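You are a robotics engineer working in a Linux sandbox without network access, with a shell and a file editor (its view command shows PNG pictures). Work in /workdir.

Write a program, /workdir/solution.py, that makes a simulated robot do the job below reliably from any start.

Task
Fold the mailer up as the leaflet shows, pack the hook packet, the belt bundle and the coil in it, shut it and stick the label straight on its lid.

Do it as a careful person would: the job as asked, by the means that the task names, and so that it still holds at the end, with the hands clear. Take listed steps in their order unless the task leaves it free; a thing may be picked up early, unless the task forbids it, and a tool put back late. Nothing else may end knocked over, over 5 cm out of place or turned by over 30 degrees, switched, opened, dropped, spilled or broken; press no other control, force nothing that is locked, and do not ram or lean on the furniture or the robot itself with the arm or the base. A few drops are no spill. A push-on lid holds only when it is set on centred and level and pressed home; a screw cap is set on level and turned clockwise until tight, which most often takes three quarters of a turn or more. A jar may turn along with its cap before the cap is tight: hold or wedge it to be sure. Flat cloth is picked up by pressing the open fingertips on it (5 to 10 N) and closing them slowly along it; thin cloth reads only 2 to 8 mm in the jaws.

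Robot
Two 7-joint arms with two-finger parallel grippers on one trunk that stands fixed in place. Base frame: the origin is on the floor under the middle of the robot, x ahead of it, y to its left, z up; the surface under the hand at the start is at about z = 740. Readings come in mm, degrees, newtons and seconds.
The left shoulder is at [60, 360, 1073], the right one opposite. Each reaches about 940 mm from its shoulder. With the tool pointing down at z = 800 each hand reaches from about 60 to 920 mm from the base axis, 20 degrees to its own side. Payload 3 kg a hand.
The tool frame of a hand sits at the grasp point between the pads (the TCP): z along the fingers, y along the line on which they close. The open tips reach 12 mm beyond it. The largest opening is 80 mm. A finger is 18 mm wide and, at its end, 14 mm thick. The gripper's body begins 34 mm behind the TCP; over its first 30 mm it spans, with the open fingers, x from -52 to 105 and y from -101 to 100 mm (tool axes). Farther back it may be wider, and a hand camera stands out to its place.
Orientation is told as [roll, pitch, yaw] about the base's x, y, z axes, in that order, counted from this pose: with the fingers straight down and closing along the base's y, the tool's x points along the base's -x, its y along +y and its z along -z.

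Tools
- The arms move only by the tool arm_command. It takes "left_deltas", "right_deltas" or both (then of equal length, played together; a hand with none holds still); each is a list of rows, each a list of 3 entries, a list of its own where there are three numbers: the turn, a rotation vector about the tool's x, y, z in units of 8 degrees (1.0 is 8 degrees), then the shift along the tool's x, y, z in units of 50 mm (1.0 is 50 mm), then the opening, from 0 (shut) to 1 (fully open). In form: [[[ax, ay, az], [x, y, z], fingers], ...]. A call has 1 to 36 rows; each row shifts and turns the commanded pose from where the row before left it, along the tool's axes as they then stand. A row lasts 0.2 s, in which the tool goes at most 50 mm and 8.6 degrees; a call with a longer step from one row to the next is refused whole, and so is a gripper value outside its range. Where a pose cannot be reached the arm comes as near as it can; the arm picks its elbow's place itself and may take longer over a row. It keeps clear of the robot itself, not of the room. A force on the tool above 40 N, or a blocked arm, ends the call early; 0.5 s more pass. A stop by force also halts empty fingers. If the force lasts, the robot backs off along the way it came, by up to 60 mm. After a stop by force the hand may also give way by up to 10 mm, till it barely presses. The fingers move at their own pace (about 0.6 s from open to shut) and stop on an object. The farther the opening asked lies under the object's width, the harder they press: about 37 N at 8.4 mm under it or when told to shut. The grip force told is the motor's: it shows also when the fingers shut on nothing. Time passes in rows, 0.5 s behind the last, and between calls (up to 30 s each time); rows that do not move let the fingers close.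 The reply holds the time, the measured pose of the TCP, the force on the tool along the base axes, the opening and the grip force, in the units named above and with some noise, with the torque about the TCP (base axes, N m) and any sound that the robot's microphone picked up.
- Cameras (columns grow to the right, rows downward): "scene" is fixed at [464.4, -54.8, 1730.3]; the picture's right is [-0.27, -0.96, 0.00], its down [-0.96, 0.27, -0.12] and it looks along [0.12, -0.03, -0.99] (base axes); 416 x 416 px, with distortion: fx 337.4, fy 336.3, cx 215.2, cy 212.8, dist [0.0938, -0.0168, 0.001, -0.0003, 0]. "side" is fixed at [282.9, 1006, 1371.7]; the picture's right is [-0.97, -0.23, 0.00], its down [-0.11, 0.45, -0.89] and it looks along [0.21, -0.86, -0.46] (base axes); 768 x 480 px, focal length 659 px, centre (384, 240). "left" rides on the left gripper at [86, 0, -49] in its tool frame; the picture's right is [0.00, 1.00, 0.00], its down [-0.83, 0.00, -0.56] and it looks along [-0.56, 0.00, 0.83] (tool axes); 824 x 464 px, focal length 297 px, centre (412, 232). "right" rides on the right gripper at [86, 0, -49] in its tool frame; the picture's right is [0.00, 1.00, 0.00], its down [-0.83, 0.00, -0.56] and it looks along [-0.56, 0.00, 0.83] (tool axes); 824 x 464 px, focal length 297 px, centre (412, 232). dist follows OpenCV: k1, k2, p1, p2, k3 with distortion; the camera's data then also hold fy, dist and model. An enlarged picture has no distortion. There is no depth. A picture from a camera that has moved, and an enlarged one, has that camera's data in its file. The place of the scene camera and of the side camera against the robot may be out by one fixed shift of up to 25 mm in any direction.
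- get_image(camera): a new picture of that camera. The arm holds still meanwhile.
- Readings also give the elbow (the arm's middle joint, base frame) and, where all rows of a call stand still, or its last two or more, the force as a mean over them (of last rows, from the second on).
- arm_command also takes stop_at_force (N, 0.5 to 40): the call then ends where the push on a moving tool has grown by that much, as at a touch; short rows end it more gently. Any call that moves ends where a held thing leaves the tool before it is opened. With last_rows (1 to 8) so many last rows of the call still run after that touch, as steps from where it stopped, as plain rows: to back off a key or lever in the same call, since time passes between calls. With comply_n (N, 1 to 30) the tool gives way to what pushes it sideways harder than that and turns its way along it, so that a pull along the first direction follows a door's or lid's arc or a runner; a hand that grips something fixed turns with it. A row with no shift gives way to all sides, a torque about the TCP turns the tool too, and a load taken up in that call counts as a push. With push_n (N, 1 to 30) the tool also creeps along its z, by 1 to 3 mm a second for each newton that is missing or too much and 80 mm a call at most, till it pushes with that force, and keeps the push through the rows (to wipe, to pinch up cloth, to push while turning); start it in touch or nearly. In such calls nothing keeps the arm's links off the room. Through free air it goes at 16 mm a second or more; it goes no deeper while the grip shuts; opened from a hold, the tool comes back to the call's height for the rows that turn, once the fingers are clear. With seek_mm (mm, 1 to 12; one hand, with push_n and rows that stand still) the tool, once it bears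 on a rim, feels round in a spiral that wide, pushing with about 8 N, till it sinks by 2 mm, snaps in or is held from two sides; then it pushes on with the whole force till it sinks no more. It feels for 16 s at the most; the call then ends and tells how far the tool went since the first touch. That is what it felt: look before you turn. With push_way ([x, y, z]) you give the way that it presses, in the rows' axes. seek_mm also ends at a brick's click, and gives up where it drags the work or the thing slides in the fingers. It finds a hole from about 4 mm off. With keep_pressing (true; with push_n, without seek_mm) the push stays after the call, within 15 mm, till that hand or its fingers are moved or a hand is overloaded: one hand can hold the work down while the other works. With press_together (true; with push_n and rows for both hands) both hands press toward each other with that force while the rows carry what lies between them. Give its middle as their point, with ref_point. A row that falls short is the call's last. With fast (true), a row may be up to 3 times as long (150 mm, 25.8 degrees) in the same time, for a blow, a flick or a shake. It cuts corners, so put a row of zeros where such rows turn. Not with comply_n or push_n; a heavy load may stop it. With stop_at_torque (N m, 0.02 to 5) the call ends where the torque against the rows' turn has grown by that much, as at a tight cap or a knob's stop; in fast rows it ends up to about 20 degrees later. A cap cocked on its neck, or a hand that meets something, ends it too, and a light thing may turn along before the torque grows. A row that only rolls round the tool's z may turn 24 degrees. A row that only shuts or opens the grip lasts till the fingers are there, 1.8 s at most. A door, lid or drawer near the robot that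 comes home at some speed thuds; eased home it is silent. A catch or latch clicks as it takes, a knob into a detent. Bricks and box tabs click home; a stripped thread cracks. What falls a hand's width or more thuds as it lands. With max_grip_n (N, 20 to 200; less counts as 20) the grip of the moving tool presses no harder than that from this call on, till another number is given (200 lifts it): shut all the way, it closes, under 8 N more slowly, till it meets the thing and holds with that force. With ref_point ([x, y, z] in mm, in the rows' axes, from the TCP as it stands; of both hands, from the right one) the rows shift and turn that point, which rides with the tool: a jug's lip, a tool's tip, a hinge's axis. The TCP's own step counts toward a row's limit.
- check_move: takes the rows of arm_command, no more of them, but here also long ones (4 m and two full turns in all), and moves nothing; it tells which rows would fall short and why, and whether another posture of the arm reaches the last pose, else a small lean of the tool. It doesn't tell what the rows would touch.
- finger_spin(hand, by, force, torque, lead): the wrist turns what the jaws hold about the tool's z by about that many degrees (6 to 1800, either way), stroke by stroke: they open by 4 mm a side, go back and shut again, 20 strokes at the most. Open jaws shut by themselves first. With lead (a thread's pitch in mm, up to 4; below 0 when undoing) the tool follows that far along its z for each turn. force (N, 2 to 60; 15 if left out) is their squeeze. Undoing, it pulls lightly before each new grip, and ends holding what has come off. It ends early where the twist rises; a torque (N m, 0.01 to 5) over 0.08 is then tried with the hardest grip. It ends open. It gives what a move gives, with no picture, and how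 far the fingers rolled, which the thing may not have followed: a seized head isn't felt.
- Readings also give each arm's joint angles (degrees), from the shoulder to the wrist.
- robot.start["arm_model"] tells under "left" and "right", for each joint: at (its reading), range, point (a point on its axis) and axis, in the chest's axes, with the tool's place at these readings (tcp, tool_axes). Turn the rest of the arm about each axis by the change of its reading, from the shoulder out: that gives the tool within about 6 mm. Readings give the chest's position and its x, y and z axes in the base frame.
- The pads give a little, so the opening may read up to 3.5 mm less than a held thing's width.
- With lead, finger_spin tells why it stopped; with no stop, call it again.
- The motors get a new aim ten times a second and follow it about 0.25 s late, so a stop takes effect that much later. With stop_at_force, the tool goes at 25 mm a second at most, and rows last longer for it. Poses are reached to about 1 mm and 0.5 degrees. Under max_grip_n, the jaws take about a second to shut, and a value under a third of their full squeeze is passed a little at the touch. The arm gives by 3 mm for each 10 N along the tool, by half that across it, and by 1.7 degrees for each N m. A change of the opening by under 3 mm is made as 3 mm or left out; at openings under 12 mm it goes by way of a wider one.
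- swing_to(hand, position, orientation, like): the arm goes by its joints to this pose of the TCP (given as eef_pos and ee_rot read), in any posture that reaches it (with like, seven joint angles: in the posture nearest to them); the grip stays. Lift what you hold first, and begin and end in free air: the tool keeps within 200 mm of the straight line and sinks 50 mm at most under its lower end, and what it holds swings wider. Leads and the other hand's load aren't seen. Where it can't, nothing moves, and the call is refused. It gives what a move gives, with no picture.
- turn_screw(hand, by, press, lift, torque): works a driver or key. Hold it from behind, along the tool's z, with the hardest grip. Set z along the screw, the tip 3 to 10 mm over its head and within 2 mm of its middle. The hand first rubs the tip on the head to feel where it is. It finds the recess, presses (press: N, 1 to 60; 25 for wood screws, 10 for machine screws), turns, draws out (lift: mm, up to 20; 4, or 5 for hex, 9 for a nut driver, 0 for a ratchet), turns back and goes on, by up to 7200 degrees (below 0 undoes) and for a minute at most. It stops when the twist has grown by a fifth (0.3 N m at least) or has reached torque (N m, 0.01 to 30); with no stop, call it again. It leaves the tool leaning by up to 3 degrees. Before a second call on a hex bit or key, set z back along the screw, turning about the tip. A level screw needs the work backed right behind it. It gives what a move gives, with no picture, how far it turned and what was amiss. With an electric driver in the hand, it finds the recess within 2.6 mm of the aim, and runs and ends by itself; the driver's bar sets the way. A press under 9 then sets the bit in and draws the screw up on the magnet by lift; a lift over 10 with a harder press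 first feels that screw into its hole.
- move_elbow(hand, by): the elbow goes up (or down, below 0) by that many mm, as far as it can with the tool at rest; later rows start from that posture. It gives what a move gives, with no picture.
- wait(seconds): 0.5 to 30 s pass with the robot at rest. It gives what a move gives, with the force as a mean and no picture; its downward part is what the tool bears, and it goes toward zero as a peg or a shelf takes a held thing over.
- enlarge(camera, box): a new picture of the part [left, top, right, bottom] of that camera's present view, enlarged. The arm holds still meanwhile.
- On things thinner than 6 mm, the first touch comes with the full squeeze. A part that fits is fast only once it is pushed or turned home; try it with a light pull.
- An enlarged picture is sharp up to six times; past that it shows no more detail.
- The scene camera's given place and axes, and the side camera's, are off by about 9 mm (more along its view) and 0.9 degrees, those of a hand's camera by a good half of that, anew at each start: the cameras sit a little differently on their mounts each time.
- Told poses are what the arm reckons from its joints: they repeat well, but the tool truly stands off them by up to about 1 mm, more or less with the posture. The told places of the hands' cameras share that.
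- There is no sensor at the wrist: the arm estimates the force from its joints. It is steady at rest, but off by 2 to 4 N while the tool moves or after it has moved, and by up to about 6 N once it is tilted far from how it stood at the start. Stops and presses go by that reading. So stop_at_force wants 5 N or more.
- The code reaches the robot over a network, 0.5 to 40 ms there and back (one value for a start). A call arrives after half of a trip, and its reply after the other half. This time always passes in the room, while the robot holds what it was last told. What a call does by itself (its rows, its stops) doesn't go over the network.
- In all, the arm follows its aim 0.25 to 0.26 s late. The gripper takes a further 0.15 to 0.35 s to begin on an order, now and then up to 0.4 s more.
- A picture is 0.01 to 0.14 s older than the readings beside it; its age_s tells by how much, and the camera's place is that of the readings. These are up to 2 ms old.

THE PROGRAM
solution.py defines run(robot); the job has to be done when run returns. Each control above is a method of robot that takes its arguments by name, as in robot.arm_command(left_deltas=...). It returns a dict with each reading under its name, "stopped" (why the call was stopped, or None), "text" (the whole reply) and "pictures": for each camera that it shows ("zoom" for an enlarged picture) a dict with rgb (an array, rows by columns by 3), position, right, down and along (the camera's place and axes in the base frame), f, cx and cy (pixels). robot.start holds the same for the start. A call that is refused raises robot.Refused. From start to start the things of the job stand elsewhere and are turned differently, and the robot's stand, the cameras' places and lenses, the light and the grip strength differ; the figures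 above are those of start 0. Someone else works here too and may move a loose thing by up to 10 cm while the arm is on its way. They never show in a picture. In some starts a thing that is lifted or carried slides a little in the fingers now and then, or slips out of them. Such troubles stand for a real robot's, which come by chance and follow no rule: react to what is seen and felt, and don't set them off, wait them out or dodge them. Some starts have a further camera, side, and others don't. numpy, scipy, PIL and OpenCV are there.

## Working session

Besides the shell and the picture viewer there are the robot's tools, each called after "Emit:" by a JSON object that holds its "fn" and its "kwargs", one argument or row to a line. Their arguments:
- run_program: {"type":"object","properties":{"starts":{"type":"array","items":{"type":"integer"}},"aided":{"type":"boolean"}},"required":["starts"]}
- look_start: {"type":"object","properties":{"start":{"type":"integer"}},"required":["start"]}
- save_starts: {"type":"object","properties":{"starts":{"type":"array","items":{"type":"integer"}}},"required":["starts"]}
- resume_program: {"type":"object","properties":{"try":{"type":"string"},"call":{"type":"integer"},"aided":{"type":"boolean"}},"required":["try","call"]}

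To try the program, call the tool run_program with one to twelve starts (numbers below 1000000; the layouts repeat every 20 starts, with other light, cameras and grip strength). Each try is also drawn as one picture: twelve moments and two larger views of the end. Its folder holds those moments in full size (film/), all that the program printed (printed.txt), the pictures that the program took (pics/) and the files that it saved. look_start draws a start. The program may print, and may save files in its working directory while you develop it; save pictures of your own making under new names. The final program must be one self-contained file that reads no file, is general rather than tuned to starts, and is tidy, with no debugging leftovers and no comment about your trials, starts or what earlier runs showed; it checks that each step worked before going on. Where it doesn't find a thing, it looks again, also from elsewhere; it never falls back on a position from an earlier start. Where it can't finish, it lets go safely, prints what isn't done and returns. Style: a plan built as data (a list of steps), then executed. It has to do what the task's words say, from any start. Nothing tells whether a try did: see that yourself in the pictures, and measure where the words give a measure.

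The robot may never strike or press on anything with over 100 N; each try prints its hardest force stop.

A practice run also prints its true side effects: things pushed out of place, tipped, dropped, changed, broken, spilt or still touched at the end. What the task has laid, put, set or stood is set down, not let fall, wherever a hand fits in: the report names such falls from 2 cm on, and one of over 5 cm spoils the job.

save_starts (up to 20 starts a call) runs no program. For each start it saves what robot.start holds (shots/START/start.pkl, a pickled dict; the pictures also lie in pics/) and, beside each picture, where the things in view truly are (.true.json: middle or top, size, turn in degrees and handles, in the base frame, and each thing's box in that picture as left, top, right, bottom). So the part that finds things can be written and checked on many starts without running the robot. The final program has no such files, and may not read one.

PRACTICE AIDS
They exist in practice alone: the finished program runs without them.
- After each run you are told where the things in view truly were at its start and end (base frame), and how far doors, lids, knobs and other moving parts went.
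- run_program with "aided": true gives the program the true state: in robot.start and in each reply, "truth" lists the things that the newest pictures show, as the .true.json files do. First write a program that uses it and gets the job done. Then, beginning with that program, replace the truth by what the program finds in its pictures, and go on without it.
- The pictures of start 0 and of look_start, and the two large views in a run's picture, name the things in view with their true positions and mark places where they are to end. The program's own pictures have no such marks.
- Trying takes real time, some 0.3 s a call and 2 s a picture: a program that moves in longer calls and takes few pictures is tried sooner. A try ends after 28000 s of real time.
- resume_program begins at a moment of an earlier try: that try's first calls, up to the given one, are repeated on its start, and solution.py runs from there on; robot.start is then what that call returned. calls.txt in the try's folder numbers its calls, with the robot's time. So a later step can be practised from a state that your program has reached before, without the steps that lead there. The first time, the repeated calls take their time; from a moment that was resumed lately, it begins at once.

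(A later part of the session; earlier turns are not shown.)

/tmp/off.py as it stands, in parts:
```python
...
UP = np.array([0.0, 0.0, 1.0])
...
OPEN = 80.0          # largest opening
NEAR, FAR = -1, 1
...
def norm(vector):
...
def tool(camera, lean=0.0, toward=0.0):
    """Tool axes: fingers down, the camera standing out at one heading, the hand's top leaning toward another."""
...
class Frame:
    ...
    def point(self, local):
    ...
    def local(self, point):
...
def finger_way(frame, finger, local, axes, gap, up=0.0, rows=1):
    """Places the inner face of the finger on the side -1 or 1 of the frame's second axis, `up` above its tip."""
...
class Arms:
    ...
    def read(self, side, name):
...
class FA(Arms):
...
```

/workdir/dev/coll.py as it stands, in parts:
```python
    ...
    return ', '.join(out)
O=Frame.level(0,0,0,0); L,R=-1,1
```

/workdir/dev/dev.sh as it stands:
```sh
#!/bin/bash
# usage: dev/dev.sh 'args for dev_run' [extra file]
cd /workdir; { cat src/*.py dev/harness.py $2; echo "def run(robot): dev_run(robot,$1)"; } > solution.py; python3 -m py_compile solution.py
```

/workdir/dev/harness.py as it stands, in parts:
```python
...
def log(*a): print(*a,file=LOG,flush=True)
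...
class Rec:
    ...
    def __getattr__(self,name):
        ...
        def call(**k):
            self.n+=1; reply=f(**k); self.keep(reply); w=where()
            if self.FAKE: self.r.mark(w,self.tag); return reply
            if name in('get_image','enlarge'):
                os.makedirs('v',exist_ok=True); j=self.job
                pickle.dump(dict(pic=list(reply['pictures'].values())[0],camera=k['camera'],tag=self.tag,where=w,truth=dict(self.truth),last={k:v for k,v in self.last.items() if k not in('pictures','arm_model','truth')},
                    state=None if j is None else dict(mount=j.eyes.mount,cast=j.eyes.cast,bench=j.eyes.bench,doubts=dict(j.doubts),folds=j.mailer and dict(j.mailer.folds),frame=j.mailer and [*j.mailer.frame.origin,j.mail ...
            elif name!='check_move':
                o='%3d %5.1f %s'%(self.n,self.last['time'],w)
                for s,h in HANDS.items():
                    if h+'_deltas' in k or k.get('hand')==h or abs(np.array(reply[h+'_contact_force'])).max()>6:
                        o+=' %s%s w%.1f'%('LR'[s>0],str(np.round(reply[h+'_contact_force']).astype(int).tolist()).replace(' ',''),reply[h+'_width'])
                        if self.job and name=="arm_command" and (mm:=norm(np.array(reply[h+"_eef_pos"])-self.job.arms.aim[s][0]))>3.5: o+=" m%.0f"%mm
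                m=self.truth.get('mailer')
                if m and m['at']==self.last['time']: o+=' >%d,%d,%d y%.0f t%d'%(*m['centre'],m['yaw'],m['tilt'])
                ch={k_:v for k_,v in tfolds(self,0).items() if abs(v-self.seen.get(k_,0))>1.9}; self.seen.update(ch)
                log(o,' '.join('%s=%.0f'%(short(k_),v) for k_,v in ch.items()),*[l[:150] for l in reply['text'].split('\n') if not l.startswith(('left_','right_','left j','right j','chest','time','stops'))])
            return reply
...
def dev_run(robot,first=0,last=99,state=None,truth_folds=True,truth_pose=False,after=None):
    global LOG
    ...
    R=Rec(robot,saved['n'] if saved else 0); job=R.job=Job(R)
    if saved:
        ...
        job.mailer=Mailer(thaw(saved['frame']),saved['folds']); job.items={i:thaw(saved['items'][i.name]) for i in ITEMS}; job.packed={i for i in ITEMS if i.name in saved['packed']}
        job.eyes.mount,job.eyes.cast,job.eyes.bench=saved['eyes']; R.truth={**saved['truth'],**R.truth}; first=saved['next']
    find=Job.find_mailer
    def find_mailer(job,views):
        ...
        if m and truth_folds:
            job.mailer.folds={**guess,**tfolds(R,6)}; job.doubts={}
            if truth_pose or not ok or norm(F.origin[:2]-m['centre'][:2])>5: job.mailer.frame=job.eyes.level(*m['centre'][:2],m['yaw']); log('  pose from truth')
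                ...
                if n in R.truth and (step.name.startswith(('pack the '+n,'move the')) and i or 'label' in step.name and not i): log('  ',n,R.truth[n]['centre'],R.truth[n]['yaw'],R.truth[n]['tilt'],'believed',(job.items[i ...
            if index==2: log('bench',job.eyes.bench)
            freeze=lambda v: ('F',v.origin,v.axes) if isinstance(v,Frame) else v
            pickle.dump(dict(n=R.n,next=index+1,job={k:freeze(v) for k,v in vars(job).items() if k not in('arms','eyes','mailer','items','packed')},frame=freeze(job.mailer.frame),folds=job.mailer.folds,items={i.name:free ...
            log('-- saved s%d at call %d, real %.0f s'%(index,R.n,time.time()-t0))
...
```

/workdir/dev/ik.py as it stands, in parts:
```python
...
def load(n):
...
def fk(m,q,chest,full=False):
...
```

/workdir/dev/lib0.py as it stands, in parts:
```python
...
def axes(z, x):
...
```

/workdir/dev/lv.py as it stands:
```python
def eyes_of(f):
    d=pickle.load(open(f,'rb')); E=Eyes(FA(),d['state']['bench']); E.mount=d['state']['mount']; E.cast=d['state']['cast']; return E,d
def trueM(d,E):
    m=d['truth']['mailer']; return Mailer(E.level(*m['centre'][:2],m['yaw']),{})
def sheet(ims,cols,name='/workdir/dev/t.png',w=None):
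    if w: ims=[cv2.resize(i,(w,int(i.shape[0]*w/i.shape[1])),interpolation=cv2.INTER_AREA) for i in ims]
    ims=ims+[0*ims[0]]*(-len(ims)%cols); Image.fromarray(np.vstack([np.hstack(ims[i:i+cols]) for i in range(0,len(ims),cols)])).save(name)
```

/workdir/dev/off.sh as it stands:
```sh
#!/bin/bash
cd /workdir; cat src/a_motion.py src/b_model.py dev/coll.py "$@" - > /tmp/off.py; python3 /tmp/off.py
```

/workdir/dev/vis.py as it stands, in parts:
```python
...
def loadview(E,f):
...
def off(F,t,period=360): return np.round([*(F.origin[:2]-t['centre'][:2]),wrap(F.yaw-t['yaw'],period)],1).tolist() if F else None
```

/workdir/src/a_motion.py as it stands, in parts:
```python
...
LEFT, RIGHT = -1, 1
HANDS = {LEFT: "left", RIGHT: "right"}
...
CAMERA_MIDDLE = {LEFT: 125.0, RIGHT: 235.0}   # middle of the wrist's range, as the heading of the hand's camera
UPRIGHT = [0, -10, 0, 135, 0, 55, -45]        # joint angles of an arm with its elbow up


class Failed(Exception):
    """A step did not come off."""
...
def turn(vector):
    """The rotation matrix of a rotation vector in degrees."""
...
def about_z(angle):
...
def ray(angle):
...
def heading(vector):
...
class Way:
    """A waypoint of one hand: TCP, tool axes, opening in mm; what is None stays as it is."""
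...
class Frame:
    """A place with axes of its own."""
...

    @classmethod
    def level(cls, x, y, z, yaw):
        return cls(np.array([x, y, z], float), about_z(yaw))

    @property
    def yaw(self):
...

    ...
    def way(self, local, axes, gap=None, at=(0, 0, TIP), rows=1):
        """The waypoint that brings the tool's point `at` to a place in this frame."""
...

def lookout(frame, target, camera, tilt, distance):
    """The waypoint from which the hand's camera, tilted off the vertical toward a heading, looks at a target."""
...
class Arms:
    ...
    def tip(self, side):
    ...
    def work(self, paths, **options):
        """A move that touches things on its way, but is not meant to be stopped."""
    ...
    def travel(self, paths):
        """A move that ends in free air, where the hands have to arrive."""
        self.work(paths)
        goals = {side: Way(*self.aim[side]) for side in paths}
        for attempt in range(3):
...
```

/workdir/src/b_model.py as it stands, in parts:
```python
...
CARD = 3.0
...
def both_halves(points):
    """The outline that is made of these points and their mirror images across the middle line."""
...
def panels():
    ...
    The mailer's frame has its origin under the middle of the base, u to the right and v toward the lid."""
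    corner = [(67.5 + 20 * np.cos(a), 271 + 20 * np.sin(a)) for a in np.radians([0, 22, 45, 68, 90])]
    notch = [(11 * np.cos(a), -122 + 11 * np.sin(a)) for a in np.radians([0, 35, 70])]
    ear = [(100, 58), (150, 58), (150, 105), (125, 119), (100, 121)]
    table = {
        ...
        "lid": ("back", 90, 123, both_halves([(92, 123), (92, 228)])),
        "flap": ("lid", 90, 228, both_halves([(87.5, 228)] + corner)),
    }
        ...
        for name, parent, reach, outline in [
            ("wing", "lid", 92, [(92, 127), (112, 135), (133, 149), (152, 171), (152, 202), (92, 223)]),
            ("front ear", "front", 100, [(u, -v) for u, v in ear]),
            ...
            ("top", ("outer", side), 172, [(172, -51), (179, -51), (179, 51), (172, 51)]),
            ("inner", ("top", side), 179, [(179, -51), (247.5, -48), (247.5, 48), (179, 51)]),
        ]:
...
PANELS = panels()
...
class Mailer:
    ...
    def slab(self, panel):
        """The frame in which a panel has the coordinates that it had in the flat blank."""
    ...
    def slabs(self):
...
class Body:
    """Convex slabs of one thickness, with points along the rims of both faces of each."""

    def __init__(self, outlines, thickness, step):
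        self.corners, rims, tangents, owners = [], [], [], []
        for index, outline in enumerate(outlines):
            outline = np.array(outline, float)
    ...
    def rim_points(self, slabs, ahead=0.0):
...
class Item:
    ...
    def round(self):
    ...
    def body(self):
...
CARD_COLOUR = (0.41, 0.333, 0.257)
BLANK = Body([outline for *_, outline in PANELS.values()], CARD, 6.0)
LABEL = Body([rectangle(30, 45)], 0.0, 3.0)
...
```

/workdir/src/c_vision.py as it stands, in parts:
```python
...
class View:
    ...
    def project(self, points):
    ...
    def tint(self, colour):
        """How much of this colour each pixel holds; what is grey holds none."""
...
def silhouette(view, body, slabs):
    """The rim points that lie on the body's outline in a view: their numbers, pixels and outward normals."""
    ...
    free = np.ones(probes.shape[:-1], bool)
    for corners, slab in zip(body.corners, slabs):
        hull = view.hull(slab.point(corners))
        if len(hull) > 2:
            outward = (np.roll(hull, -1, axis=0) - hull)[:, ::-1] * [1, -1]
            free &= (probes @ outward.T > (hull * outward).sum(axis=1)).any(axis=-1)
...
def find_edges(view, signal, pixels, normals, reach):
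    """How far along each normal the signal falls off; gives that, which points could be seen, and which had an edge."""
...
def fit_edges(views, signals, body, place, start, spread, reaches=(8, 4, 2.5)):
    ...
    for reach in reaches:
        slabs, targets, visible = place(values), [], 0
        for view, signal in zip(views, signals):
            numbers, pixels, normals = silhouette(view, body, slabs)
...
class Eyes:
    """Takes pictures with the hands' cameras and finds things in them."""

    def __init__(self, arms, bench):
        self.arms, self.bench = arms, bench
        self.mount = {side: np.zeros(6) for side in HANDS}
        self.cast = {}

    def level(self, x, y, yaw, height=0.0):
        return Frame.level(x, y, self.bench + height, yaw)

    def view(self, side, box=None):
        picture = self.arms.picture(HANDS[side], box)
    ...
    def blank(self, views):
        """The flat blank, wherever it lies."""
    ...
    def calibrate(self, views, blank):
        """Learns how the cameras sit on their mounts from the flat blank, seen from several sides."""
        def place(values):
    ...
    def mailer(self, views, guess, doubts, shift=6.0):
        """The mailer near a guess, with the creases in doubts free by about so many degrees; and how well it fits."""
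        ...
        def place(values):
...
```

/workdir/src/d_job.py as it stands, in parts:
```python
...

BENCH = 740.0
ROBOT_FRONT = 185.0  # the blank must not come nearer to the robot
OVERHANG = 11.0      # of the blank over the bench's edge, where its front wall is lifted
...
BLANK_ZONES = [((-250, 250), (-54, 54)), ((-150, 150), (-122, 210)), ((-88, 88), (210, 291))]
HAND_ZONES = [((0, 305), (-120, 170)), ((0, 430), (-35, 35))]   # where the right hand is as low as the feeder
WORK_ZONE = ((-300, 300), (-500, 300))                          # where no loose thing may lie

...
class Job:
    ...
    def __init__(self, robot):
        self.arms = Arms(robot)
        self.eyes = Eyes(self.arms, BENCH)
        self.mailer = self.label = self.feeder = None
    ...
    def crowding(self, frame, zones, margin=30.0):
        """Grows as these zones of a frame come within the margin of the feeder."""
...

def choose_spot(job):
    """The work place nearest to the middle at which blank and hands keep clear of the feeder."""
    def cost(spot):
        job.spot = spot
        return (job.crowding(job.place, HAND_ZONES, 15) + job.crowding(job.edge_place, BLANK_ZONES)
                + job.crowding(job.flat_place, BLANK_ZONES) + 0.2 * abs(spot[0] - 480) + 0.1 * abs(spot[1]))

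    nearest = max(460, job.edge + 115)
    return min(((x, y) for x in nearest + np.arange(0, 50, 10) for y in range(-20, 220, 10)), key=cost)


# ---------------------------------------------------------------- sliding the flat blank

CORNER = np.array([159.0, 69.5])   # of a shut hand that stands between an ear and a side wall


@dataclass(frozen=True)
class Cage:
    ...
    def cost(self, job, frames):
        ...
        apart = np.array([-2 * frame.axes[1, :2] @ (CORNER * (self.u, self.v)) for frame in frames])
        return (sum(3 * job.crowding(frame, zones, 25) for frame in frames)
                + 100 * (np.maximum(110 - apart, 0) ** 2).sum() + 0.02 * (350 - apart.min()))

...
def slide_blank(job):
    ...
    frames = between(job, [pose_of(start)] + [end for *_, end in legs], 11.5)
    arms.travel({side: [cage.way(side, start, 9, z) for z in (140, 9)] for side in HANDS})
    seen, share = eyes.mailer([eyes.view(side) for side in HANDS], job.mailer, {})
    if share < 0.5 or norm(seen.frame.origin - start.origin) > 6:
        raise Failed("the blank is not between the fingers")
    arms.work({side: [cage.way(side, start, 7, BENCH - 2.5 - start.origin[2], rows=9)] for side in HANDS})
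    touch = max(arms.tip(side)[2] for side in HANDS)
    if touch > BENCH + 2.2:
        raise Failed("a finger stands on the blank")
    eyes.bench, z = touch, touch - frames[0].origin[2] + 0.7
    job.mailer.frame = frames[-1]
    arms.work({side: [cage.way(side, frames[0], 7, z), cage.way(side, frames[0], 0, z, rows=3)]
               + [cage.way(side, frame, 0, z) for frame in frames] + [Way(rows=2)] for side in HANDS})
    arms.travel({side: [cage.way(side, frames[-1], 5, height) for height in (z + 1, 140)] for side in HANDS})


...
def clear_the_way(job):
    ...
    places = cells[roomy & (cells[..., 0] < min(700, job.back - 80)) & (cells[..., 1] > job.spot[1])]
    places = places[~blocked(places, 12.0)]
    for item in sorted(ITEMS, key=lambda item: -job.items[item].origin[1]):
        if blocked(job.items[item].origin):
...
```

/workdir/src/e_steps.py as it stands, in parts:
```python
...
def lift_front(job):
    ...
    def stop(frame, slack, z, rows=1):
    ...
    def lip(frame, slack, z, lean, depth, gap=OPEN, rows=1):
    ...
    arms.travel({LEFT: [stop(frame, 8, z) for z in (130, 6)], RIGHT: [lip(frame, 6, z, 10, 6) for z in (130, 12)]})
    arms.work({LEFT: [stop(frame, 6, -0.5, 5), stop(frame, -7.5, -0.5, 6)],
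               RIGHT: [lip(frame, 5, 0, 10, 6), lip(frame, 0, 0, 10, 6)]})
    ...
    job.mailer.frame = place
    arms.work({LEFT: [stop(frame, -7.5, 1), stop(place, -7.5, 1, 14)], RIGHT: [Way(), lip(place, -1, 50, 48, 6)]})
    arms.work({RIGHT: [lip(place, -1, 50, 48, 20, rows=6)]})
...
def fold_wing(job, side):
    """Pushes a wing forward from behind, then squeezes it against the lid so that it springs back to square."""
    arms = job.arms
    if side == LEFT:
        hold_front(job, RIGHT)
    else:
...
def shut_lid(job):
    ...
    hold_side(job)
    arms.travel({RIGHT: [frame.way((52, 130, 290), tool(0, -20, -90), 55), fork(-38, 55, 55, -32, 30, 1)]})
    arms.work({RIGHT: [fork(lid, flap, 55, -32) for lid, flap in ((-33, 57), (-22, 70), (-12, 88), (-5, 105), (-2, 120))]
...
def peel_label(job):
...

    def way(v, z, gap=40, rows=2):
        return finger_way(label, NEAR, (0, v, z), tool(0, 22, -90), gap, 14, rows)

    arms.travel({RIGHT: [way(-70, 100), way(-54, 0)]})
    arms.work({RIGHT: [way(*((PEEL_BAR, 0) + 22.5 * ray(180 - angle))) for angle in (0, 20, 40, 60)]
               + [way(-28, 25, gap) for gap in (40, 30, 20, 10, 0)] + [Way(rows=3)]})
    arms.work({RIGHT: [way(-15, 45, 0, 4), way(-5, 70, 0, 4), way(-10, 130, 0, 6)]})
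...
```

View /workdir/dev/t.png

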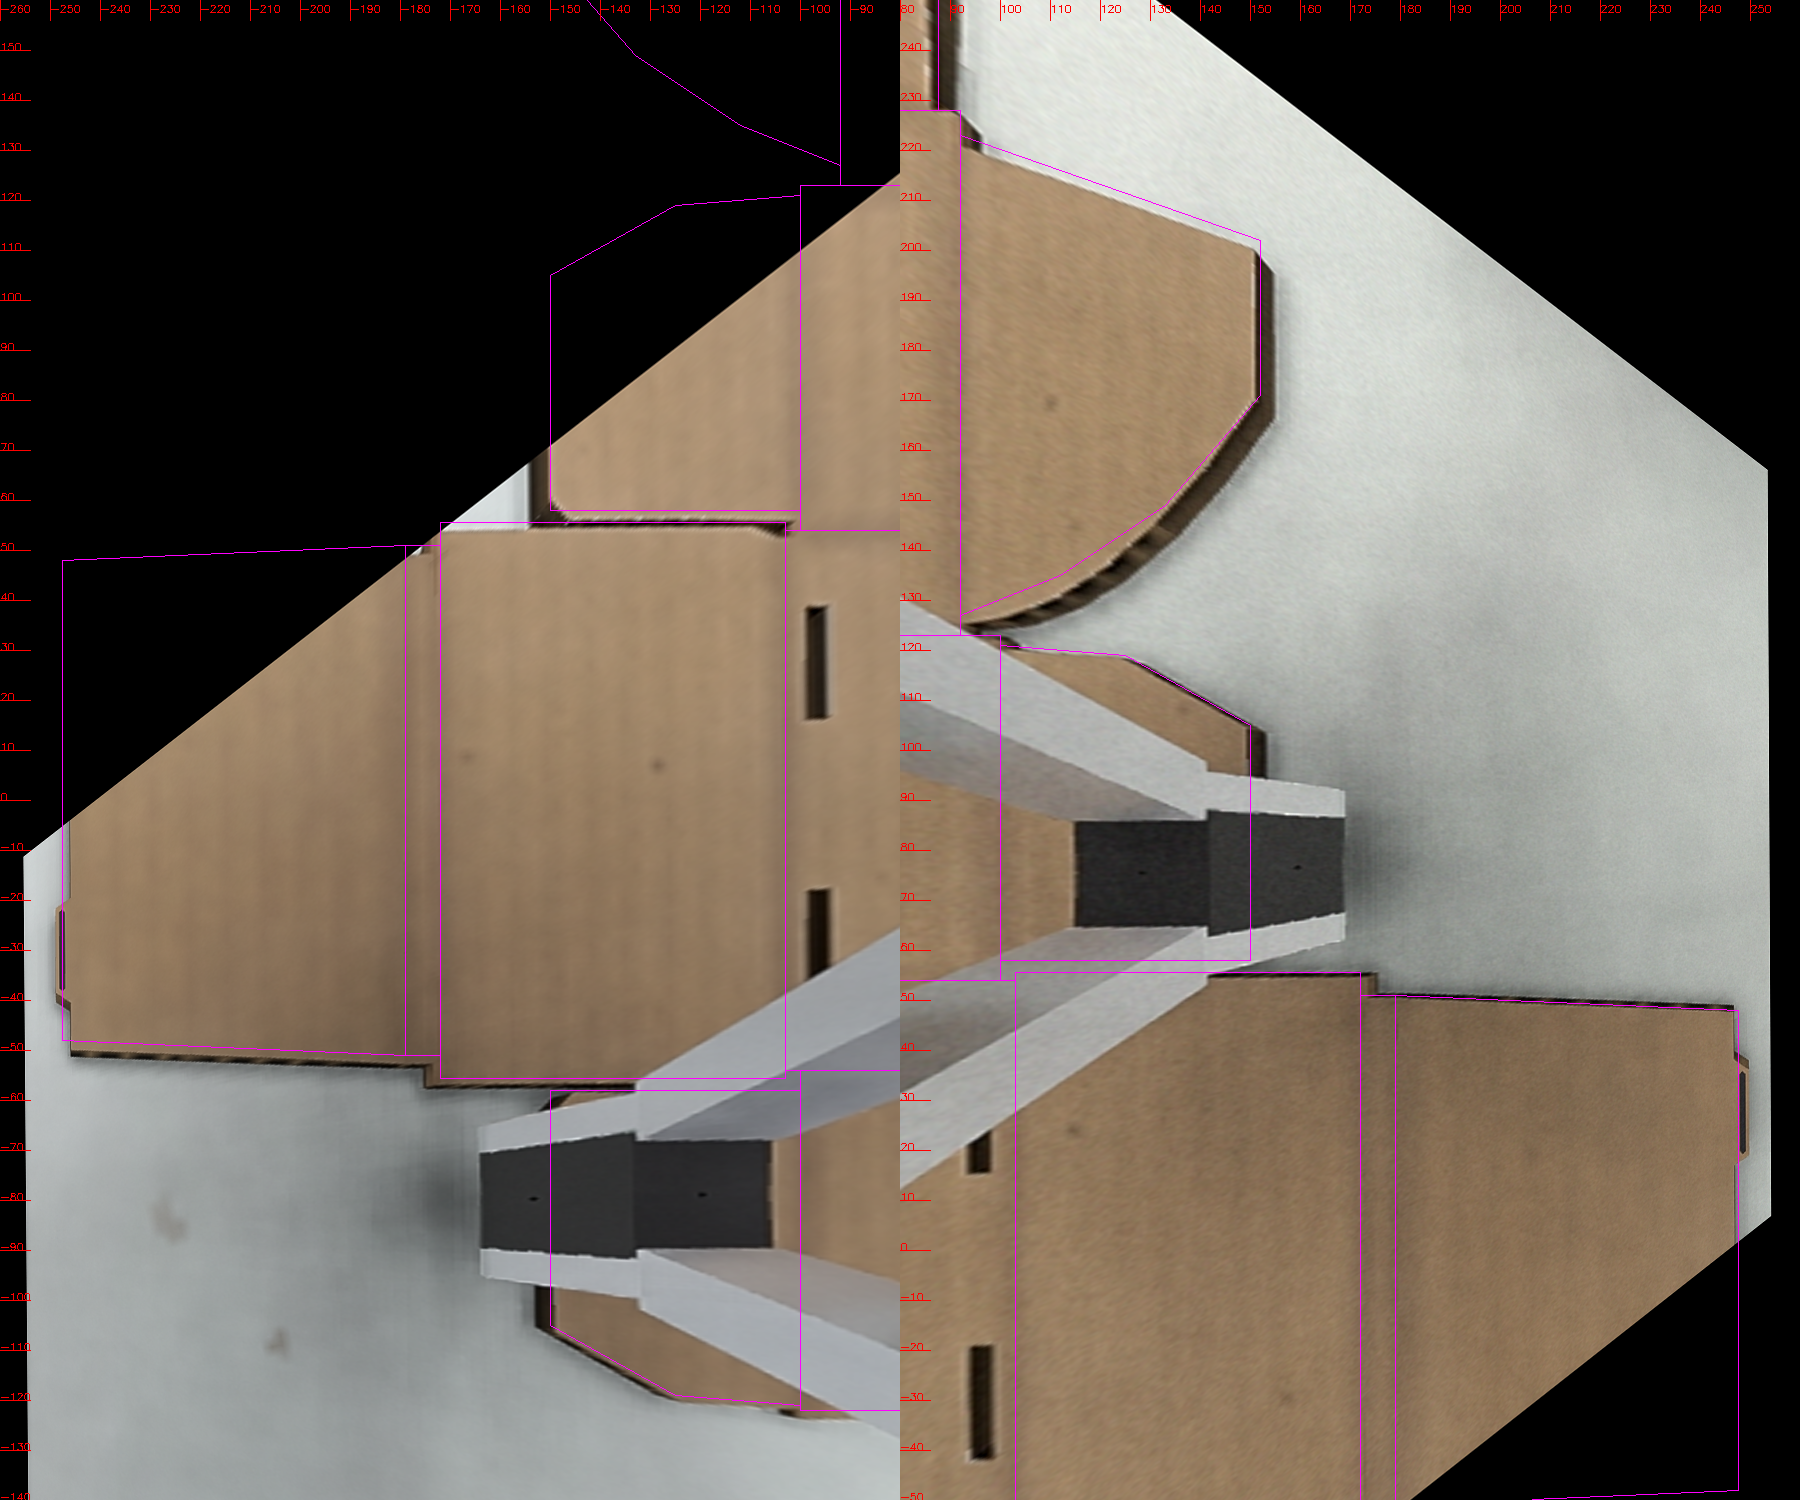

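```bash
cd /workdir
python3 - <<'E'
import re
p='/workdir/src/b_model.py'; s=open(p).read()
s=s.replace('''    corner = [(67.5 + 20 * np.cos(a), 271''','''    corner = [(67 + 20 * np.cos(a), 271''').replace('both_halves([(87.5, 228)] + corner)','both_halves([(87, 228)] + corner)')
s=s.replace('ear = [(100, 58), (150, 58), (150, 105), (125, 119), (100, 121)]','ear = [(100, 58), (149.5, 58), (149.5, 105), (125, 119), (100, 121)]')
s=s.replace('[(92, 127), (112, 135), (133, 149), (152, 171), (152, 202), (92, 223)]','[(92, 125.5), (113, 132), (135, 150), (151, 170.5), (151, 200.5), (92, 221.5)]')
s=s.replace('[(179, -51), (247.5, -48), (247.5, 48), (179, 51)]','[(179, -51), (246.5, -48.5), (246.5, 48.5), (179, 51)]')
s=s.replace('''    """Convex slabs of one thickness, with points along the rims of both faces of each."""

    def __init__(self, outlines, thickness, step):
''','''    """Convex slabs of one thickness, with points along the rims of both faces of each."""

    def __init__(self, outlines, thickness, step, dark_edges=False):
        self.thickness, self.dark_edges = thickness, dark_edges
''')
s=s.replace('BLANK = Body([outline for *_, outline in PANELS.values()], CARD, 6.0)','BLANK = Body([outline for *_, outline in PANELS.values()], CARD, 6.0, dark_edges=True)')
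open(p,'w').write(s)
p='/workdir/src/c_vision.py'; s=open(p).read()
s=s.replace('''    for corners, slab in zip(body.corners, slabs):
        hull = view.hull(slab.point(corners))
        if len(hull) > 2:
''','''    for index, (corners, slab) in enumerate(zip(body.corners, slabs)):
        if body.dark_edges:
            face = body.thickness * (slab.local(view.frame.origin)[2] > 0)
            corners = corners[corners[:, 2] == face]
            free &= (body.owner != index) | (body.rim[:, 2] == face)
        hull = view.hull(slab.point(corners))
        if len(hull) > 2:
''')
s=s.replace('''        slabs, targets, visible = place(values), [], 0
''','''        slabs, targets, visible = place(values), [], 0
''')
open(p,'w').write(s)
E
dev/off.sh src/c_vision.py dev/vis.py dev/lv.py dev/ik.py <<'E'
np.set_printoptions(precision=1,suppress=True)
d,T=load(0); m=d['arm_model']['left']
for q4 in (140,150,160,165,170,174):
    q=np.array(m['at']); q[3]=q4; p,A,P,ax=fk(m,q,np.zeros(3),True); print(q4,norm(P[5]-P[0]))
p,A,P,ax=fk(m,m['at'],np.zeros(3),True); print((P[5]-p)@A)
res={}
for run in ('073_start0','073_start2','073_start7','073_start17'):
    fs=sorted(glob.glob('runs/%s/v/*.pkl'%run)); E,d=eyes_of(fs[6]); E.mount={-1:np.zeros(6),1:np.zeros(6)}; E.bench=740.3
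    V=[loadview(E,f) for f in fs[:6]]; M=E.calibrate(V,E.blank(V)); print(run,off(M.frame,d['truth']['mailer']),E.mount)
    W=[loadview(E,f) for f in fs[6:8]]; m,sh=E.mailer(W,M,{}); print('  look',off(m.frame,d['truth']['mailer']),sh)
    for v in V+W:
        n,px,nr=silhouette(v,BLANK,M.slabs()); o,seen,found=find_edges(v,v.tint(CARD_COLOUR),px,nr,3)
        P=BLANK.rim_points(M.slabs())[n]; out=np.cross(BLANK.tangent[n],UP)@M.frame.axes.T; sc=abs(((v.project(P+out)-px)*nr).sum(1))
        for i,oo in zip(n[found],(o/sc)[found]): res.setdefault((list(PANELS)[BLANK.owner[i]] if isinstance(list(PANELS)[BLANK.owner[i]],str) else list(PANELS)[BLANK.owner[i]][0],abs(round(BLANK.rim[i,0]/12)*12),round(BLANK.rim[i,1]/12)*12),[]).append(oo)
    cl=[f for f in fs if 'slide_blank' in pickle.load(open(f,'rb'))['where'] and 'views' not in pickle.load(open(f,'rb'))['where']][:2]
    W=[loadview(E,f) for f in cl]; m,sh=E.mailer(W,M,{}); print('  close',off(m.frame,d['truth']['mailer']),sh)
print(' '.join('%s%d,%d:%.1f'%(k[0][:2],*k[1:],np.median(v)) for k,v in sorted(res.items()) if len(v)>15))
E
```

```text
140 399.65714122615117
150 346.88023159761445
160 291.8883445071538
165 263.7747239898453
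170 235.3972836025913
174 212.60574945029447
[  86.5   16.3 -207. ]
073_start0 [-1.2, -0.1, 0.3] {-1: array([-1.7,  0.4,  2.8,  0.7, -0. ,  0.1]), 1: array([-4.2,  7.6,  1.5,  0.2,  0.2, -0.1])}
  look [-1.2, -1.4, 0.3] 0.9203980099502488
  close [-1.0, 0.5, 0.2] 0.6967213114754098
073_start2 [-1.7, -0.4, -0.2] {-1: array([ 6.2, -3.2, -0.2, -0.2,  0.2, -0.6]), 1: array([ 1.7, -1.6, -0.4,  0.7, -0.2,  0.2])}
  look [-1.6, -1.1, -0.1] 0.9782608695652174
  close [-1.2, -1.0, -0.1] 0.7753623188405797
073_start7 [-1.4, 0.3, -0.2] {-1: array([ 1.3, -0.7, -7.5, -0.3, -0.1, -0.2]), 1: array([-0.4,  2.5, -8.4,  0.4,  0.1,  0.1])}
  look [-0.7, -0.9, -0.2] 0.9816360601001669
  close [-0.5, -0.8, -0.1] 0.6923076923076923
073_start17 [-1.4, 0.9, -0.1] {-1: array([-2. ,  4.4,  1.4,  0.1, -0.1,  0.1]), 1: array([ 2.7,  3.5, -4.6, -0.1,  0.2,  0.1])}
  look [-1.9, 0.4, -0.1] 0.9831081081081081
  close [-0.9, 0.6, 0.1] 0.5244755244755245
ba96,60:0.3 ba108,120:0.2 ba120,120:0.3 ba132,108:0.3 ba132,120:0.2 ba144,60:-0.7 ba144,72:0.1 ba144,84:0.1 ba144,96:0.1 ba144,108:0.2 fl0,288:-0.4 fl12,288:-0.5 fl24,288:-0.4 fl36,288:-0.5 fl48,288:-0.5 fl60,288:-0.5 fl72,288:-0.8 fl84,228:0.2 fl84,240:0.3 fl84,252:0.3 fl84,264:0.3 fl84,276:-0.5 fr12,-120:0.1 fr24,-120:0.3 fr36,-120:0.3 fr48,-120:0.3 fr60,-120:0.3 fr72,-120:0.4 fr84,-120:0.5 fr96,-120:0.3 fr96,-60:0.3 fr108,-120:-0.4 fr120,-120:-0.3 fr132,-120:-0.3 fr132,-108:-0.3 fr144,-108:-0.2 fr144,-96:0.2 fr144,-84:0.2 fr144,-72:0.3 fr144,-60:-0.4 in180,-48:-0.4 in180,48:0.4 in192,-48:-0.4 in192,48:0.3 in204,-48:-0.4 in204,48:0.3 in216,-48:-0.5 in216,48:0.1 in228,-48:-0.5 in228,48:0.1 in240,-48:-0.6 in240,48:-0.0 in252,-48:-0.7 in252,-36:0.7 in252,-24:1.7 in252,-12:-0.6 in252,0:-0.6 in252,12:-0.6 in252,24:1.7 in252,36:0.6 in252,48:-0.6 li84,228:0.3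 li96,228:0.5 ou156,-60:-0.5 ou156,60:0.1 ou168,-60:-0.5 ou168,-48:0.7 ou168,48:0.7 ou168,60:0.1 to180,-48:-0.4 to180,48:0.4 wi96,132:0.4 wi96,216:-0.1 wi108,132:0.6 wi108,216:-0.1 wi120,132:0.8 wi120,144:1.4 wi120,204:-0.1 wi120,216:-0.1 wi132,144:1.0 wi132,156:0.7 wi132,204:-0.2 wi144,156:1.1 wi144,168:0.9 wi144,204:-0.2 wi156,168:0.7 wi156,180:0.7 wi156,192:0.7
```

```bash
cd /workdir; cat > dev/reach.py <<'E'
import pickle,sys,numpy as np
from collections import defaultdict
for n in range(20):
    rows=pickle.load(open('/tmp/fake/rows%d.pkl'%n,'rb')); bad={}
    for tag,where,h,p,A,g,m in rows:
        S=np.array([60,360 if h=='left' else -360,1073]); F=p-207*A[:,2]; r=S-F; al=r@A[:,2]; ra=np.linalg.norm(r-al*A[:,2]); d=np.hypot(al,ra-88); far=np.hypot(al,ra-88)
        k=(where.split(':')[0]+'/'+where.split('/')[-1] if '/' in where else where,h[0])
        if d<228: bad[k]=min(bad.get(k,999),round(d))
        if far>690: bad[k]=max(bad.get(k,0),round(far))
    print(n,' '.join('%s%s=%d'%(k[1].upper(),k[0],v) for k,v in bad.items()))
E
dev/dev.sh ''; time (python3 dev/fake.py 0 1 2 3 4 5 6 7 8 9 >/tmp/a.txt & python3 dev/fake.py 10 11 12 13 14 15 16 17 18 19 > /tmp/b.txt; wait); cat /tmp/a.txt /tmp/b.txt | grep -v "^ok" | sed 's/np.[a-z0-9]*//g' | tr '\n' ';'; echo; python3 dev/reach.py
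```

```text
0 robot time 634 spot ((480), 30);1 robot time 635 spot ((480), 0);2 robot time 638 spot ((480), 170);3 robot time 647 spot ((470), 30);4 robot time 621 spot ((480), 0);5 robot time 649 spot ((480), 40);6 robot time 643 spot ((480), 80);7 robot time 660 spot ((475), 0);8 robot time 641 spot ((480), 0);9 robot time 635 spot ((480), 190);10 robot time 646 spot ((460), 0);11 robot time 636 spot ((480), 190);12 robot time 624 spot ((480), 160);13 robot time 641 spot ((480), 10);14 robot time 664 spot ((480), 70);15 robot time 625 spot ((480), 60);16 robot time 628 spot ((480), 130);17 robot time 624 spot ((480), 80);18 robot time 640 spot ((490), 50);19 robot time 638 spot ((480), 0);
0 Rshut_lid:1374=702 Rshut_lid:1375=691
1 Rshut_lid:1374=690
2 Lpick/clear_the_way=223 Lclear_the_way:1014=190 Lclear_the_way:1016=191 Lleave/clear_the_way=177 Lviews/look=124 Lslide_blank:976=161 Lslide_blank:978=109 Ltake/hold_front=210 Lpick/pack=170 Lpack:1079=196 Ltake/hold_side=188 Lleave/fold_wing=195 Rtake/fold_flap=749 Rfold_flap:1354=702 Lleave/fold_flap=195 Rshut_lid:1374=770 Rshut_lid:1375=760 Lleave/shut_lid=204 Lshut_lid:1378=189
3 Rshut_lid:1374=693 Lshut_lid:1378=226
4 Rshut_lid:1374=690
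5 Rshut_lid:1374=706 Rshut_lid:1375=695
6 Lclear_the_way:1014=182 Lclear_the_way:1016=184 Lleave/clear_the_way=169 Lpick/clear_the_way=177 Lslide_blank:976=207 Lslide_blank:978=167 Lviews/look=175 Lpick/pack=162 Lpack:1079=190 Ltake/hold_side=224 Rtake/fold_flap=702 Rshut_lid:1374=724 Rshut_lid:1375=713 Lshut_lid:1378=213
7 
8 Rslide_blank:978=190 Rviews/look=195 Rslide_blank:976=227 Lpick/pack=164 Lpack:1079=191 Rshut_lid:1374=690 Rpeel_label/stick_label=152 Rlay_label/stick_label=175
9 Lpick/clear_the_way=225 Ltake/hold_front=207 Ltake/hold_side=183 Lleave/fold_wing=191 Lviews/look=192 Rtake/fold_flap=761 Rfold_flap:1354=714 Lleave/fold_flap=191 Rshut_lid:1374=781 Rshut_lid:1375=771 Lleave/shut_lid=199 Lshut_lid:1378=186 Rpeel_label/stick_label=195
10 Lpick/clear_the_way=227 Lclear_the_way:1014=160 Lclear_the_way:1016=161 Lleave/clear_the_way=144 Lviews/look=153 Rslide_blank:978=193 Rviews/look=197 Lpick/pack=136 Lpack:1079=169
11 Ltake/hold_front=207 Ltake/hold_side=183 Lleave/fold_wing=191 Lviews/look=192 Rtake/fold_flap=761 Rfold_flap:1354=714 Lleave/fold_flap=191 Rshut_lid:1374=781 Rshut_lid:1375=771 Lleave/shut_lid=199 Lshut_lid:1378=186
12 Ltake/hold_front=212 Ltake/hold_side=191 Lleave/fold_wing=198 Lviews/look=199 Rtake/fold_flap=744 Rfold_flap:1354=696 Lleave/fold_flap=198 Rshut_lid:1374=765 Rshut_lid:1375=754 Lleave/shut_lid=206 Lshut_lid:1378=191 Rpeel_label/stick_label=219
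13 Lpick/clear_the_way=194 Lclear_the_way:1014=150 Lclear_the_way:1016=152 Lleave/clear_the_way=134 Lviews/look=142 Lslide_blank:976=221 Lslide_blank:978=183 Lpick/pack=124 Lpack:1079=161 Rshut_lid:1374=694
14 Lslide_blank:978=215 Lviews/look=219 Rtake/fold_flap=698 Rshut_lid:1374=720 Rshut_lid:1375=708 Lshut_lid:1378=216 Rpeel_label/stick_label=185 Rlay_label/stick_label=216
15 Lpick/clear_the_way=194 Lclear_the_way:1014=219 Lpick/pack=164 Lpack:1079=192 Rtake/fold_flap=693 Rshut_lid:1374=715 Rshut_lid:1375=704 Lshut_lid:1378=220
16 Lslide_blank:976=221 Lslide_blank:978=216 Lviews/look=209 Ltake/hold_front=219 Ltake/hold_side=201 Lleave/fold_wing=208 Rtake/fold_flap=728 Lleave/fold_flap=208 Rshut_lid:1374=749 Rshut_lid:1375=738 Lleave/shut_lid=216 Lshut_lid:1378=198
17 Lleave/clear_the_way=228 Lslide_blank:976=175 Lslide_blank:978=128 Lviews/look=136 Lpick/pack=223 Ltake/hold_side=224 Rtake/fold_flap=702 Rshut_lid:1374=724 Rshut_lid:1375=713 Lshut_lid:1378=213
18 Rtake/fold_flap=697 Rshut_lid:1374=720 Rshut_lid:1375=708
19 Lslide_blank:978=223 Rshut_lid:1374=690
real	1m10.103s
user	2m8.776s
sys	0m1.331s
```

```bash
cd /workdir; python3 - <<'E'
import re,glob
def sub(p,pairs):
    s=open(p).read()
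    for a,b in pairs:
        assert a in s,(p,a); s=s.replace(a,b)
    open(p,'w').write(s)
sub('src/a_motion.py',[
('''UPRIGHT = [0, -10, 0, 135, 0, 55, -45]        # joint angles of an arm with its elbow up
''','''UPRIGHT = [0, -10, 0, 135, 0, 55, -45]        # joint angles of an arm with its elbow up
SHOULDERS = {side: np.array([60.0, -360.0 * side, 1073.0]) for side in HANDS}
BENCH = 740.3
'''),
('''    @classmethod
    def level(cls, x, y, z, yaw):
        return cls(np.array([x, y, z], float), about_z(yaw))

''',''),
('''def lookout(frame''','''def level(x, y, yaw, height=0.0):
    """A level frame on or above the bench."""
    return Frame(np.array([x, y, BENCH + height]), about_z(yaw))


def cramp(side, way):
    """By how many mm the wrist would come nearer to its shoulder than the bent elbow likes."""
    x, y, z = (SHOULDERS[side] - way.point) @ way.axes
    return max(0.0, 228 - np.hypot(np.hypot(x, y) - 88, z + 207))


def uncramped(side, way):
    """The waypoint with the hand's top leaning away from the shoulder as far as the arm needs."""
    if way.point is None or way.axes is None:
        return way
    outward = ray(heading(way.point - SHOULDERS[side]) + 90)
    ways = (replace(way, axes=turn([*(lean * outward), 0]) @ way.axes) for lean in range(40))
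    return next((leaning for leaning in ways if not cramp(side, leaning)), way)


def lookout(frame'''),
('''        self.work(paths)
        goals''','''        self.work({side: [uncramped(side, way) for way in path] for side, path in paths.items()})
        goals'''),
])
sub('src/c_vision.py',[
('''    def __init__(self, arms, bench):
        self.arms, self.bench = arms, bench
''','''    def __init__(self, arms):
        self.arms = arms
'''),
('''    def level(self, x, y, yaw, height=0.0):
        return Frame.level(x, y, self.bench + height, yaw)

''',''),
])
sub('src/d_job.py',[
('BENCH = 740.0\n',''),('Eyes(self.arms, BENCH)','Eyes(self.arms)'),
('''WORK_ZONE = (''','''BOX_ZONES = [((-110, 160), (-60, 130))]                         # the folded box with its open lid
WORK_ZONE = ('''),
('''        return (sum(3 * job.crowding(frame, zones, 25) for frame in frames)
''','''        cramped = sum(cramp(side, self.way(side, frame, 0, 10)) ** 2 for side in HANDS for frame in frames)
        return (sum(3 * job.crowding(frame, zones, 25) for frame in frames) + cramped
'''),
('''    arms.travel({side: [cage.way(side, start, 9, z) for z in (140, 9)] for side in HANDS})''','''    arms.travel({side: [cage.way(side, start, 9, z) for z in (110, 9)] for side in HANDS})'''),
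('share < 0.5 or norm','share < 0.35 or norm'),
('''    arms.work({side: [cage.way(side, start, 7, BENCH - 2.5 - start.origin[2], rows=9)] for side in HANDS})
    touch = max(arms.tip(side)[2] for side in HANDS)
    if touch > BENCH + 2.2:
        raise Failed("a finger stands on the blank")
    eyes.bench, z = touch, touch - frames[0].origin[2] + 0.7
    job.mailer.frame = frames[-1]
    arms.work({side: [cage.way(side, frames[0], 7, z), cage.way(side, frames[0], 0, z, rows=3)]
               + [cage.way(side, frame, 0, z) for frame in frames] + [Way(rows=2)] for side in HANDS})
    arms.travel({side: [cage.way(side, frames[-1], 5, height) for height in (z + 1, 140)] for side in HANDS})
''','''    arms.work({side: [cage.way(side, start, 7, SKIM, rows=6), Way()] for side in HANDS})
    if max(arms.tip(side)[2] for side in HANDS) > BENCH + CARD - 0.7:
        raise Failed("a finger stands on the blank")
    job.mailer.frame = frames[-1]
    arms.work({side: [cage.way(side, start, 0, SKIM, rows=3)] + [cage.way(side, frame, 0, SKIM) for frame in frames]
               + [Way(rows=2)] for side in HANDS})
    arms.travel({side: [cage.way(side, frames[-1], 5, z) for z in (4, 110)] for side in HANDS})
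'''),
('''CORNER = np.array''','''SKIM = 1.0                         # height of fingertips that push the flat card
CORNER = np.array'''),
('''    places = places[~blocked(places, 12.0)]
''','''    places = places[~blocked(places, 12.0) & (norm(places - SHOULDERS[LEFT][:2]) > 320)]
'''),
('''def choose_spot(job):
    """The work place nearest to the middle at which blank and hands keep clear of the feeder."""
    def cost(spot):
        job.spot = spot
        return (job.crowding(job.place, HAND_ZONES, 15) + job.crowding(job.edge_place, BLANK_ZONES)
                + job.crowding(job.flat_place, BLANK_ZONES) + 0.2 * abs(spot[0] - 480) + 0.1 * abs(spot[1]))

    nearest = max(460, job.edge + 115)
    return min(((x, y) for x in nearest + np.arange(0, 50, 10) for y in range(-20, 220, 10)), key=cost)
''','''def choose_spot(job):
    """The work place nearest to the middle at which blank and hands keep clear of the feeder."""
    def cost(spot):
        job.spot = spot
        return (job.crowding(job.place, HAND_ZONES, 15) + job.crowding(job.edge_place, BLANK_ZONES)
                + job.crowding(job.flat_place, BLANK_ZONES) + 0.2 * abs(spot[0] - 480) + 0.1 * abs(spot[1]))

    nearest = max(460, job.edge + 115)
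    return min(((x, y) for x in nearest + np.arange(0, 50, 10) for y in range(-20, 220, 10)), key=cost)


def choose_lid_spot(job):
    """The same for the folded box, which needs less room, while the hands have to reach farther for its lid."""
    nearest = max(450, job.edge + 85)
    return min(((x, y) for x in nearest + np.arange(0, 40, 10) for y in range(-10, 220, 10)),
               key=lambda spot: job.crowding(level(*spot, -90), BOX_ZONES) + 0.1 * norm(np.subtract(spot, (465, -10))))
'''),
])
sub('src/e_steps.py',[
('[stop(frame, 6, -0.5, 5), stop(frame, -7.5, -0.5, 6)]','[stop(frame, 6, SKIM, 4), stop(frame, -7.5, SKIM, 6)]'),
('[stop(frame, -7.5, 1), stop(place, -7.5, 1, 14)], RIGHT: [Way(), lip(place, -1, 50, 48, 6)]','[stop(place, -7.5, SKIM, 14)], RIGHT: [lip(place, -1, 50, 48, 6)]'),
('''    arms = job.arms
    if side == LEFT:
''','''    arms, job.spot = job.arms, choose_lid_spot(job)
    if side == LEFT:
'''),
])
for p in glob.glob('src/*.py')+['dev/harness.py','dev/fake.py','dev/lv.py','dev/plans.py']:
    s=open(p).read()
    s=re.sub(r'(self\.eyes|job\.eyes|eyes|self|E)\.level\((?=[^)])',lambda m: 'level(' ,s) if 'fake' not in p else s
    s=re.sub(r'(self\.eyes|job\.eyes|eyes|self)\.bench','BENCH',s) if 'src' in p else s
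    open(p,'w').write(s)
sub('dev/harness.py',[('bench=j.eyes.bench,',''),("job.eyes.mount,job.eyes.cast,job.eyes.bench=saved['eyes']","job.eyes.mount,job.eyes.cast=saved['eyes'][:2]"),(',job.eyes.cast,job.eyes.bench)',',job.eyes.cast)'),("            if index==2: log('bench',job.eyes.bench)\n","")])
sub('dev/fake.py',[('E.level(',"G['level'](")])
sub('dev/lv.py',[("Eyes(FA(),d['state']['bench'])",'Eyes(FA())')])
sub('dev/coll.py',[('Frame.level(0,0,0,0)','Frame(np.zeros(3),np.eye(3))')])
s=open('dev/fake.py').read(); s=re.sub(r".*s\.low=True\n","",s); open('dev/fake.py','w').write(s)
E
grep -n "level" src/c_vision.py | head -30; grep -n "eyes" src/d_job.py src/e_steps.py | cut -c1-150
```

```text
40:        self.level = (smooth.mean(axis=-1) / white).astype(np.float32)
57:        mask = np.zeros(np.array(self.level.shape) // shrink, np.uint8)
67:        return (share > 0.55) & (share < 2.0) & (astray < 0.4 * share) & (self.level > 0.12)
70:        return (norm(self.chroma) < 0.04) & (self.level > 0.55)
83:        """The picture as a map of the level z."""
212:        return Mailer(level(x, y, yaw)) if agreement > 0.6 else None
220:            return Mailer(level(*values[:3])).slabs()
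226:        return Mailer(level(*values[:3])) if share > 0.7 else None
231:            return Mailer(level(*values[:3]), {**guess.folds, **dict(zip(doubts, values[3:]))})
259:                                  lambda trial: [level(*trial, floor)], min(found)[1:], [8, 8, 15], (6, 4, 2.5))
260:        return level(*values, floor) if share > 0.3 else None
264:        light = merged([view.from_above(view.level, BENCH + LABEL_HEIGHT) for view in views])
268:        values, share = fit_edges(views, [view.level - 0.3 for view in views], LABEL,
269:                                  lambda trial: [level(*trial, LABEL_HEIGHT)], start, [8, 8, 6], (6, 4, 2.5))
270:        return level(*values, LABEL_HEIGHT) if agreement > 0.55 and share > 0.35 else None
src/d_job.py:30:        self.eyes = Eyes(self.arms)
src/d_job.py:59:        return [self.eyes.view(side) for side in ways]
src/d_job.py:72:        mailer, share = self.eyes.mailer(views, self.mailer, self.doubts)
src/d_job.py:74:            flat = self.mailer.angle("back") < 20 and self.eyes.blank(views)
src/d_job.py:76:            mailer, share = self.eyes.mailer(views, guess, self.doubts, 6.0 if flat else 50.0)
src/d_job.py:103:    eyes, views = job.eyes, []
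src/d_job.py:107:        blank = count >= 3 and eyes.blank(views)
src/d_job.py:108:        job.mailer = blank and eyes.calibrate(views, blank)
src/d_job.py:110:            job.edge, job.back, job.bare = eyes.front_edge(views), eyes.back_limit(views, job.mailer), eyes.bare(views)
src/d_job.py:111:            job.label = eyes.label(views, job.edge)
src/d_job.py:112:            job.items = {item: eyes.item(views, item) for item in ITEMS}
src/d_job.py:205:    arms, eyes = job.arms, job.eyes
src/d_job.py:210:    seen, share = eyes.mailer([eyes.view(side) for side in HANDS], job.mailer, {})
src/d_job.py:284:        frame = job.eyes.item(views, item)
src/d_job.py:295:        before, seen = job.items[item], job.eyes.item([job.eyes.view(LEFT)], item)
src/d_job.py:328:    seen = job.eyes.item([job.eyes.view(LEFT)], item, CARD)
src/e_steps.py:304:    arms, eyes = job.arms, job.eyes
src/e_steps.py:305:    job.label = label = eyes.label(job.views({RIGHT: lookout(job.label, (0, 0, 0), 0, 30, 200)}), job.edge)
```

```bash
cd /workdir; cat > dev/sub.py <<'E'
def sub(p,*pairs):
    p='/workdir/'+p; s=open(p).read()
    for a,b in pairs:
        assert a in s,(p,a); s=s.replace(a,b)
    open(p,'w').write(s)
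E
python3 - <<'E'
import sys; sys.path.insert(0,'/workdir/dev'); from sub import sub
sub('src/e_steps.py',('''    def way(v, z, gap=40, rows=2):
        return finger_way(label, NEAR, (0, v, z), tool(0, 22, -90), gap, 14, rows)
''','''    def way(v, z, gap=OPEN, rows=2):
        return finger_way(label, NEAR, (0, v, z), tool(0, 12, -90), gap, 14, rows)
'''),
('''for angle in (0, 20, 40, 60)]
               + [way(-28, 25, gap) for gap in (40, 30, 20, 10, 0)] + [Way(rows=3)]})''','''for angle in (0, 20, 40, 60)]
               + [way(-24, 25, gap) for gap in range(80, -1, -10)] + [Way(rows=3)]})'''),
('''    arms.travel({RIGHT: [way(-70, 100), way(-54, 0)]})
    arms.work({RIGHT: [way(*''','''    arms.travel({RIGHT: [way(-54, 50)]})
    arms.work({RIGHT: [way(-54, 0, rows=4)] + [way(*'''),
('frame.way((52, 130, 290), tool(0, -20, -90), 55)','frame.way((52, 110, 285), tool(0, -15, -90), 55)'),
)
E
cat > dev/fakeall.sh <<'E'
cd /workdir; dev/dev.sh ''; (python3 dev/fake.py 0 1 2 3 4 5 6 7 8 9 >/tmp/a.txt 2>&1 & python3 dev/fake.py 10 11 12 13 14 15 16 17 18 19 > /tmp/b.txt 2>&1; wait); cat /tmp/a.txt /tmp/b.txt | grep -v "^ok" | sed 's/np.[a-z0-9]*//g;s/robot time//' | tr '\n' ';'; echo; python3 dev/reach.py
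E
sed -i 's/if d<228/if d<215/' dev/reach.py; bash dev/fakeall.sh
```

```text
0  634 spot ((460), -10);1  635 spot ((460), -10);2  639 spot ((460), -10);3  647 spot ((460), -10);4  622 spot ((460), -10);5  649 spot ((460), -10);6  653 spot ((460), -10);7  659 spot ((460), -10);8  641 spot ((460), -10);9  635 spot ((460), -10);10  647 spot ((460), -10);11  637 spot ((460), 50);12  624 spot ((460), -10);13  652 spot ((460), -10);14  663 spot ((460), -10);15  626 spot ((460), -10);16  629 spot ((460), -10);17  625 spot ((460), -10);18  640 spot ((460), -10);19  638 spot ((460), -10);
0 
1 
2 
3 
4 
5 
6 
7 
8 Lpick/pack=183 Lpack:1101=192 Rpeel_label/stick_label=215 Rlay_label/stick_label=188
9 
10 
11 Rshut_lid:1396=693 Lshut_lid:1400=207
12 
13 Lpick/clear_the_way=210 Lclear_the_way:1036=194
14 
15 Lpick/clear_the_way=211 Lpick/pack=184 Lpack:1101=192
16 
17 
18 
19 
```

```bash
cd /workdir; sed -i 's/job.mailer.folds={\*\*guess,\*\*tfolds(R,6)}/job.mailer.folds={**job.mailer.folds,**tfolds(R,6)}/' dev/harness.py; dev/dev.sh ''
```

```text
(no output)
```

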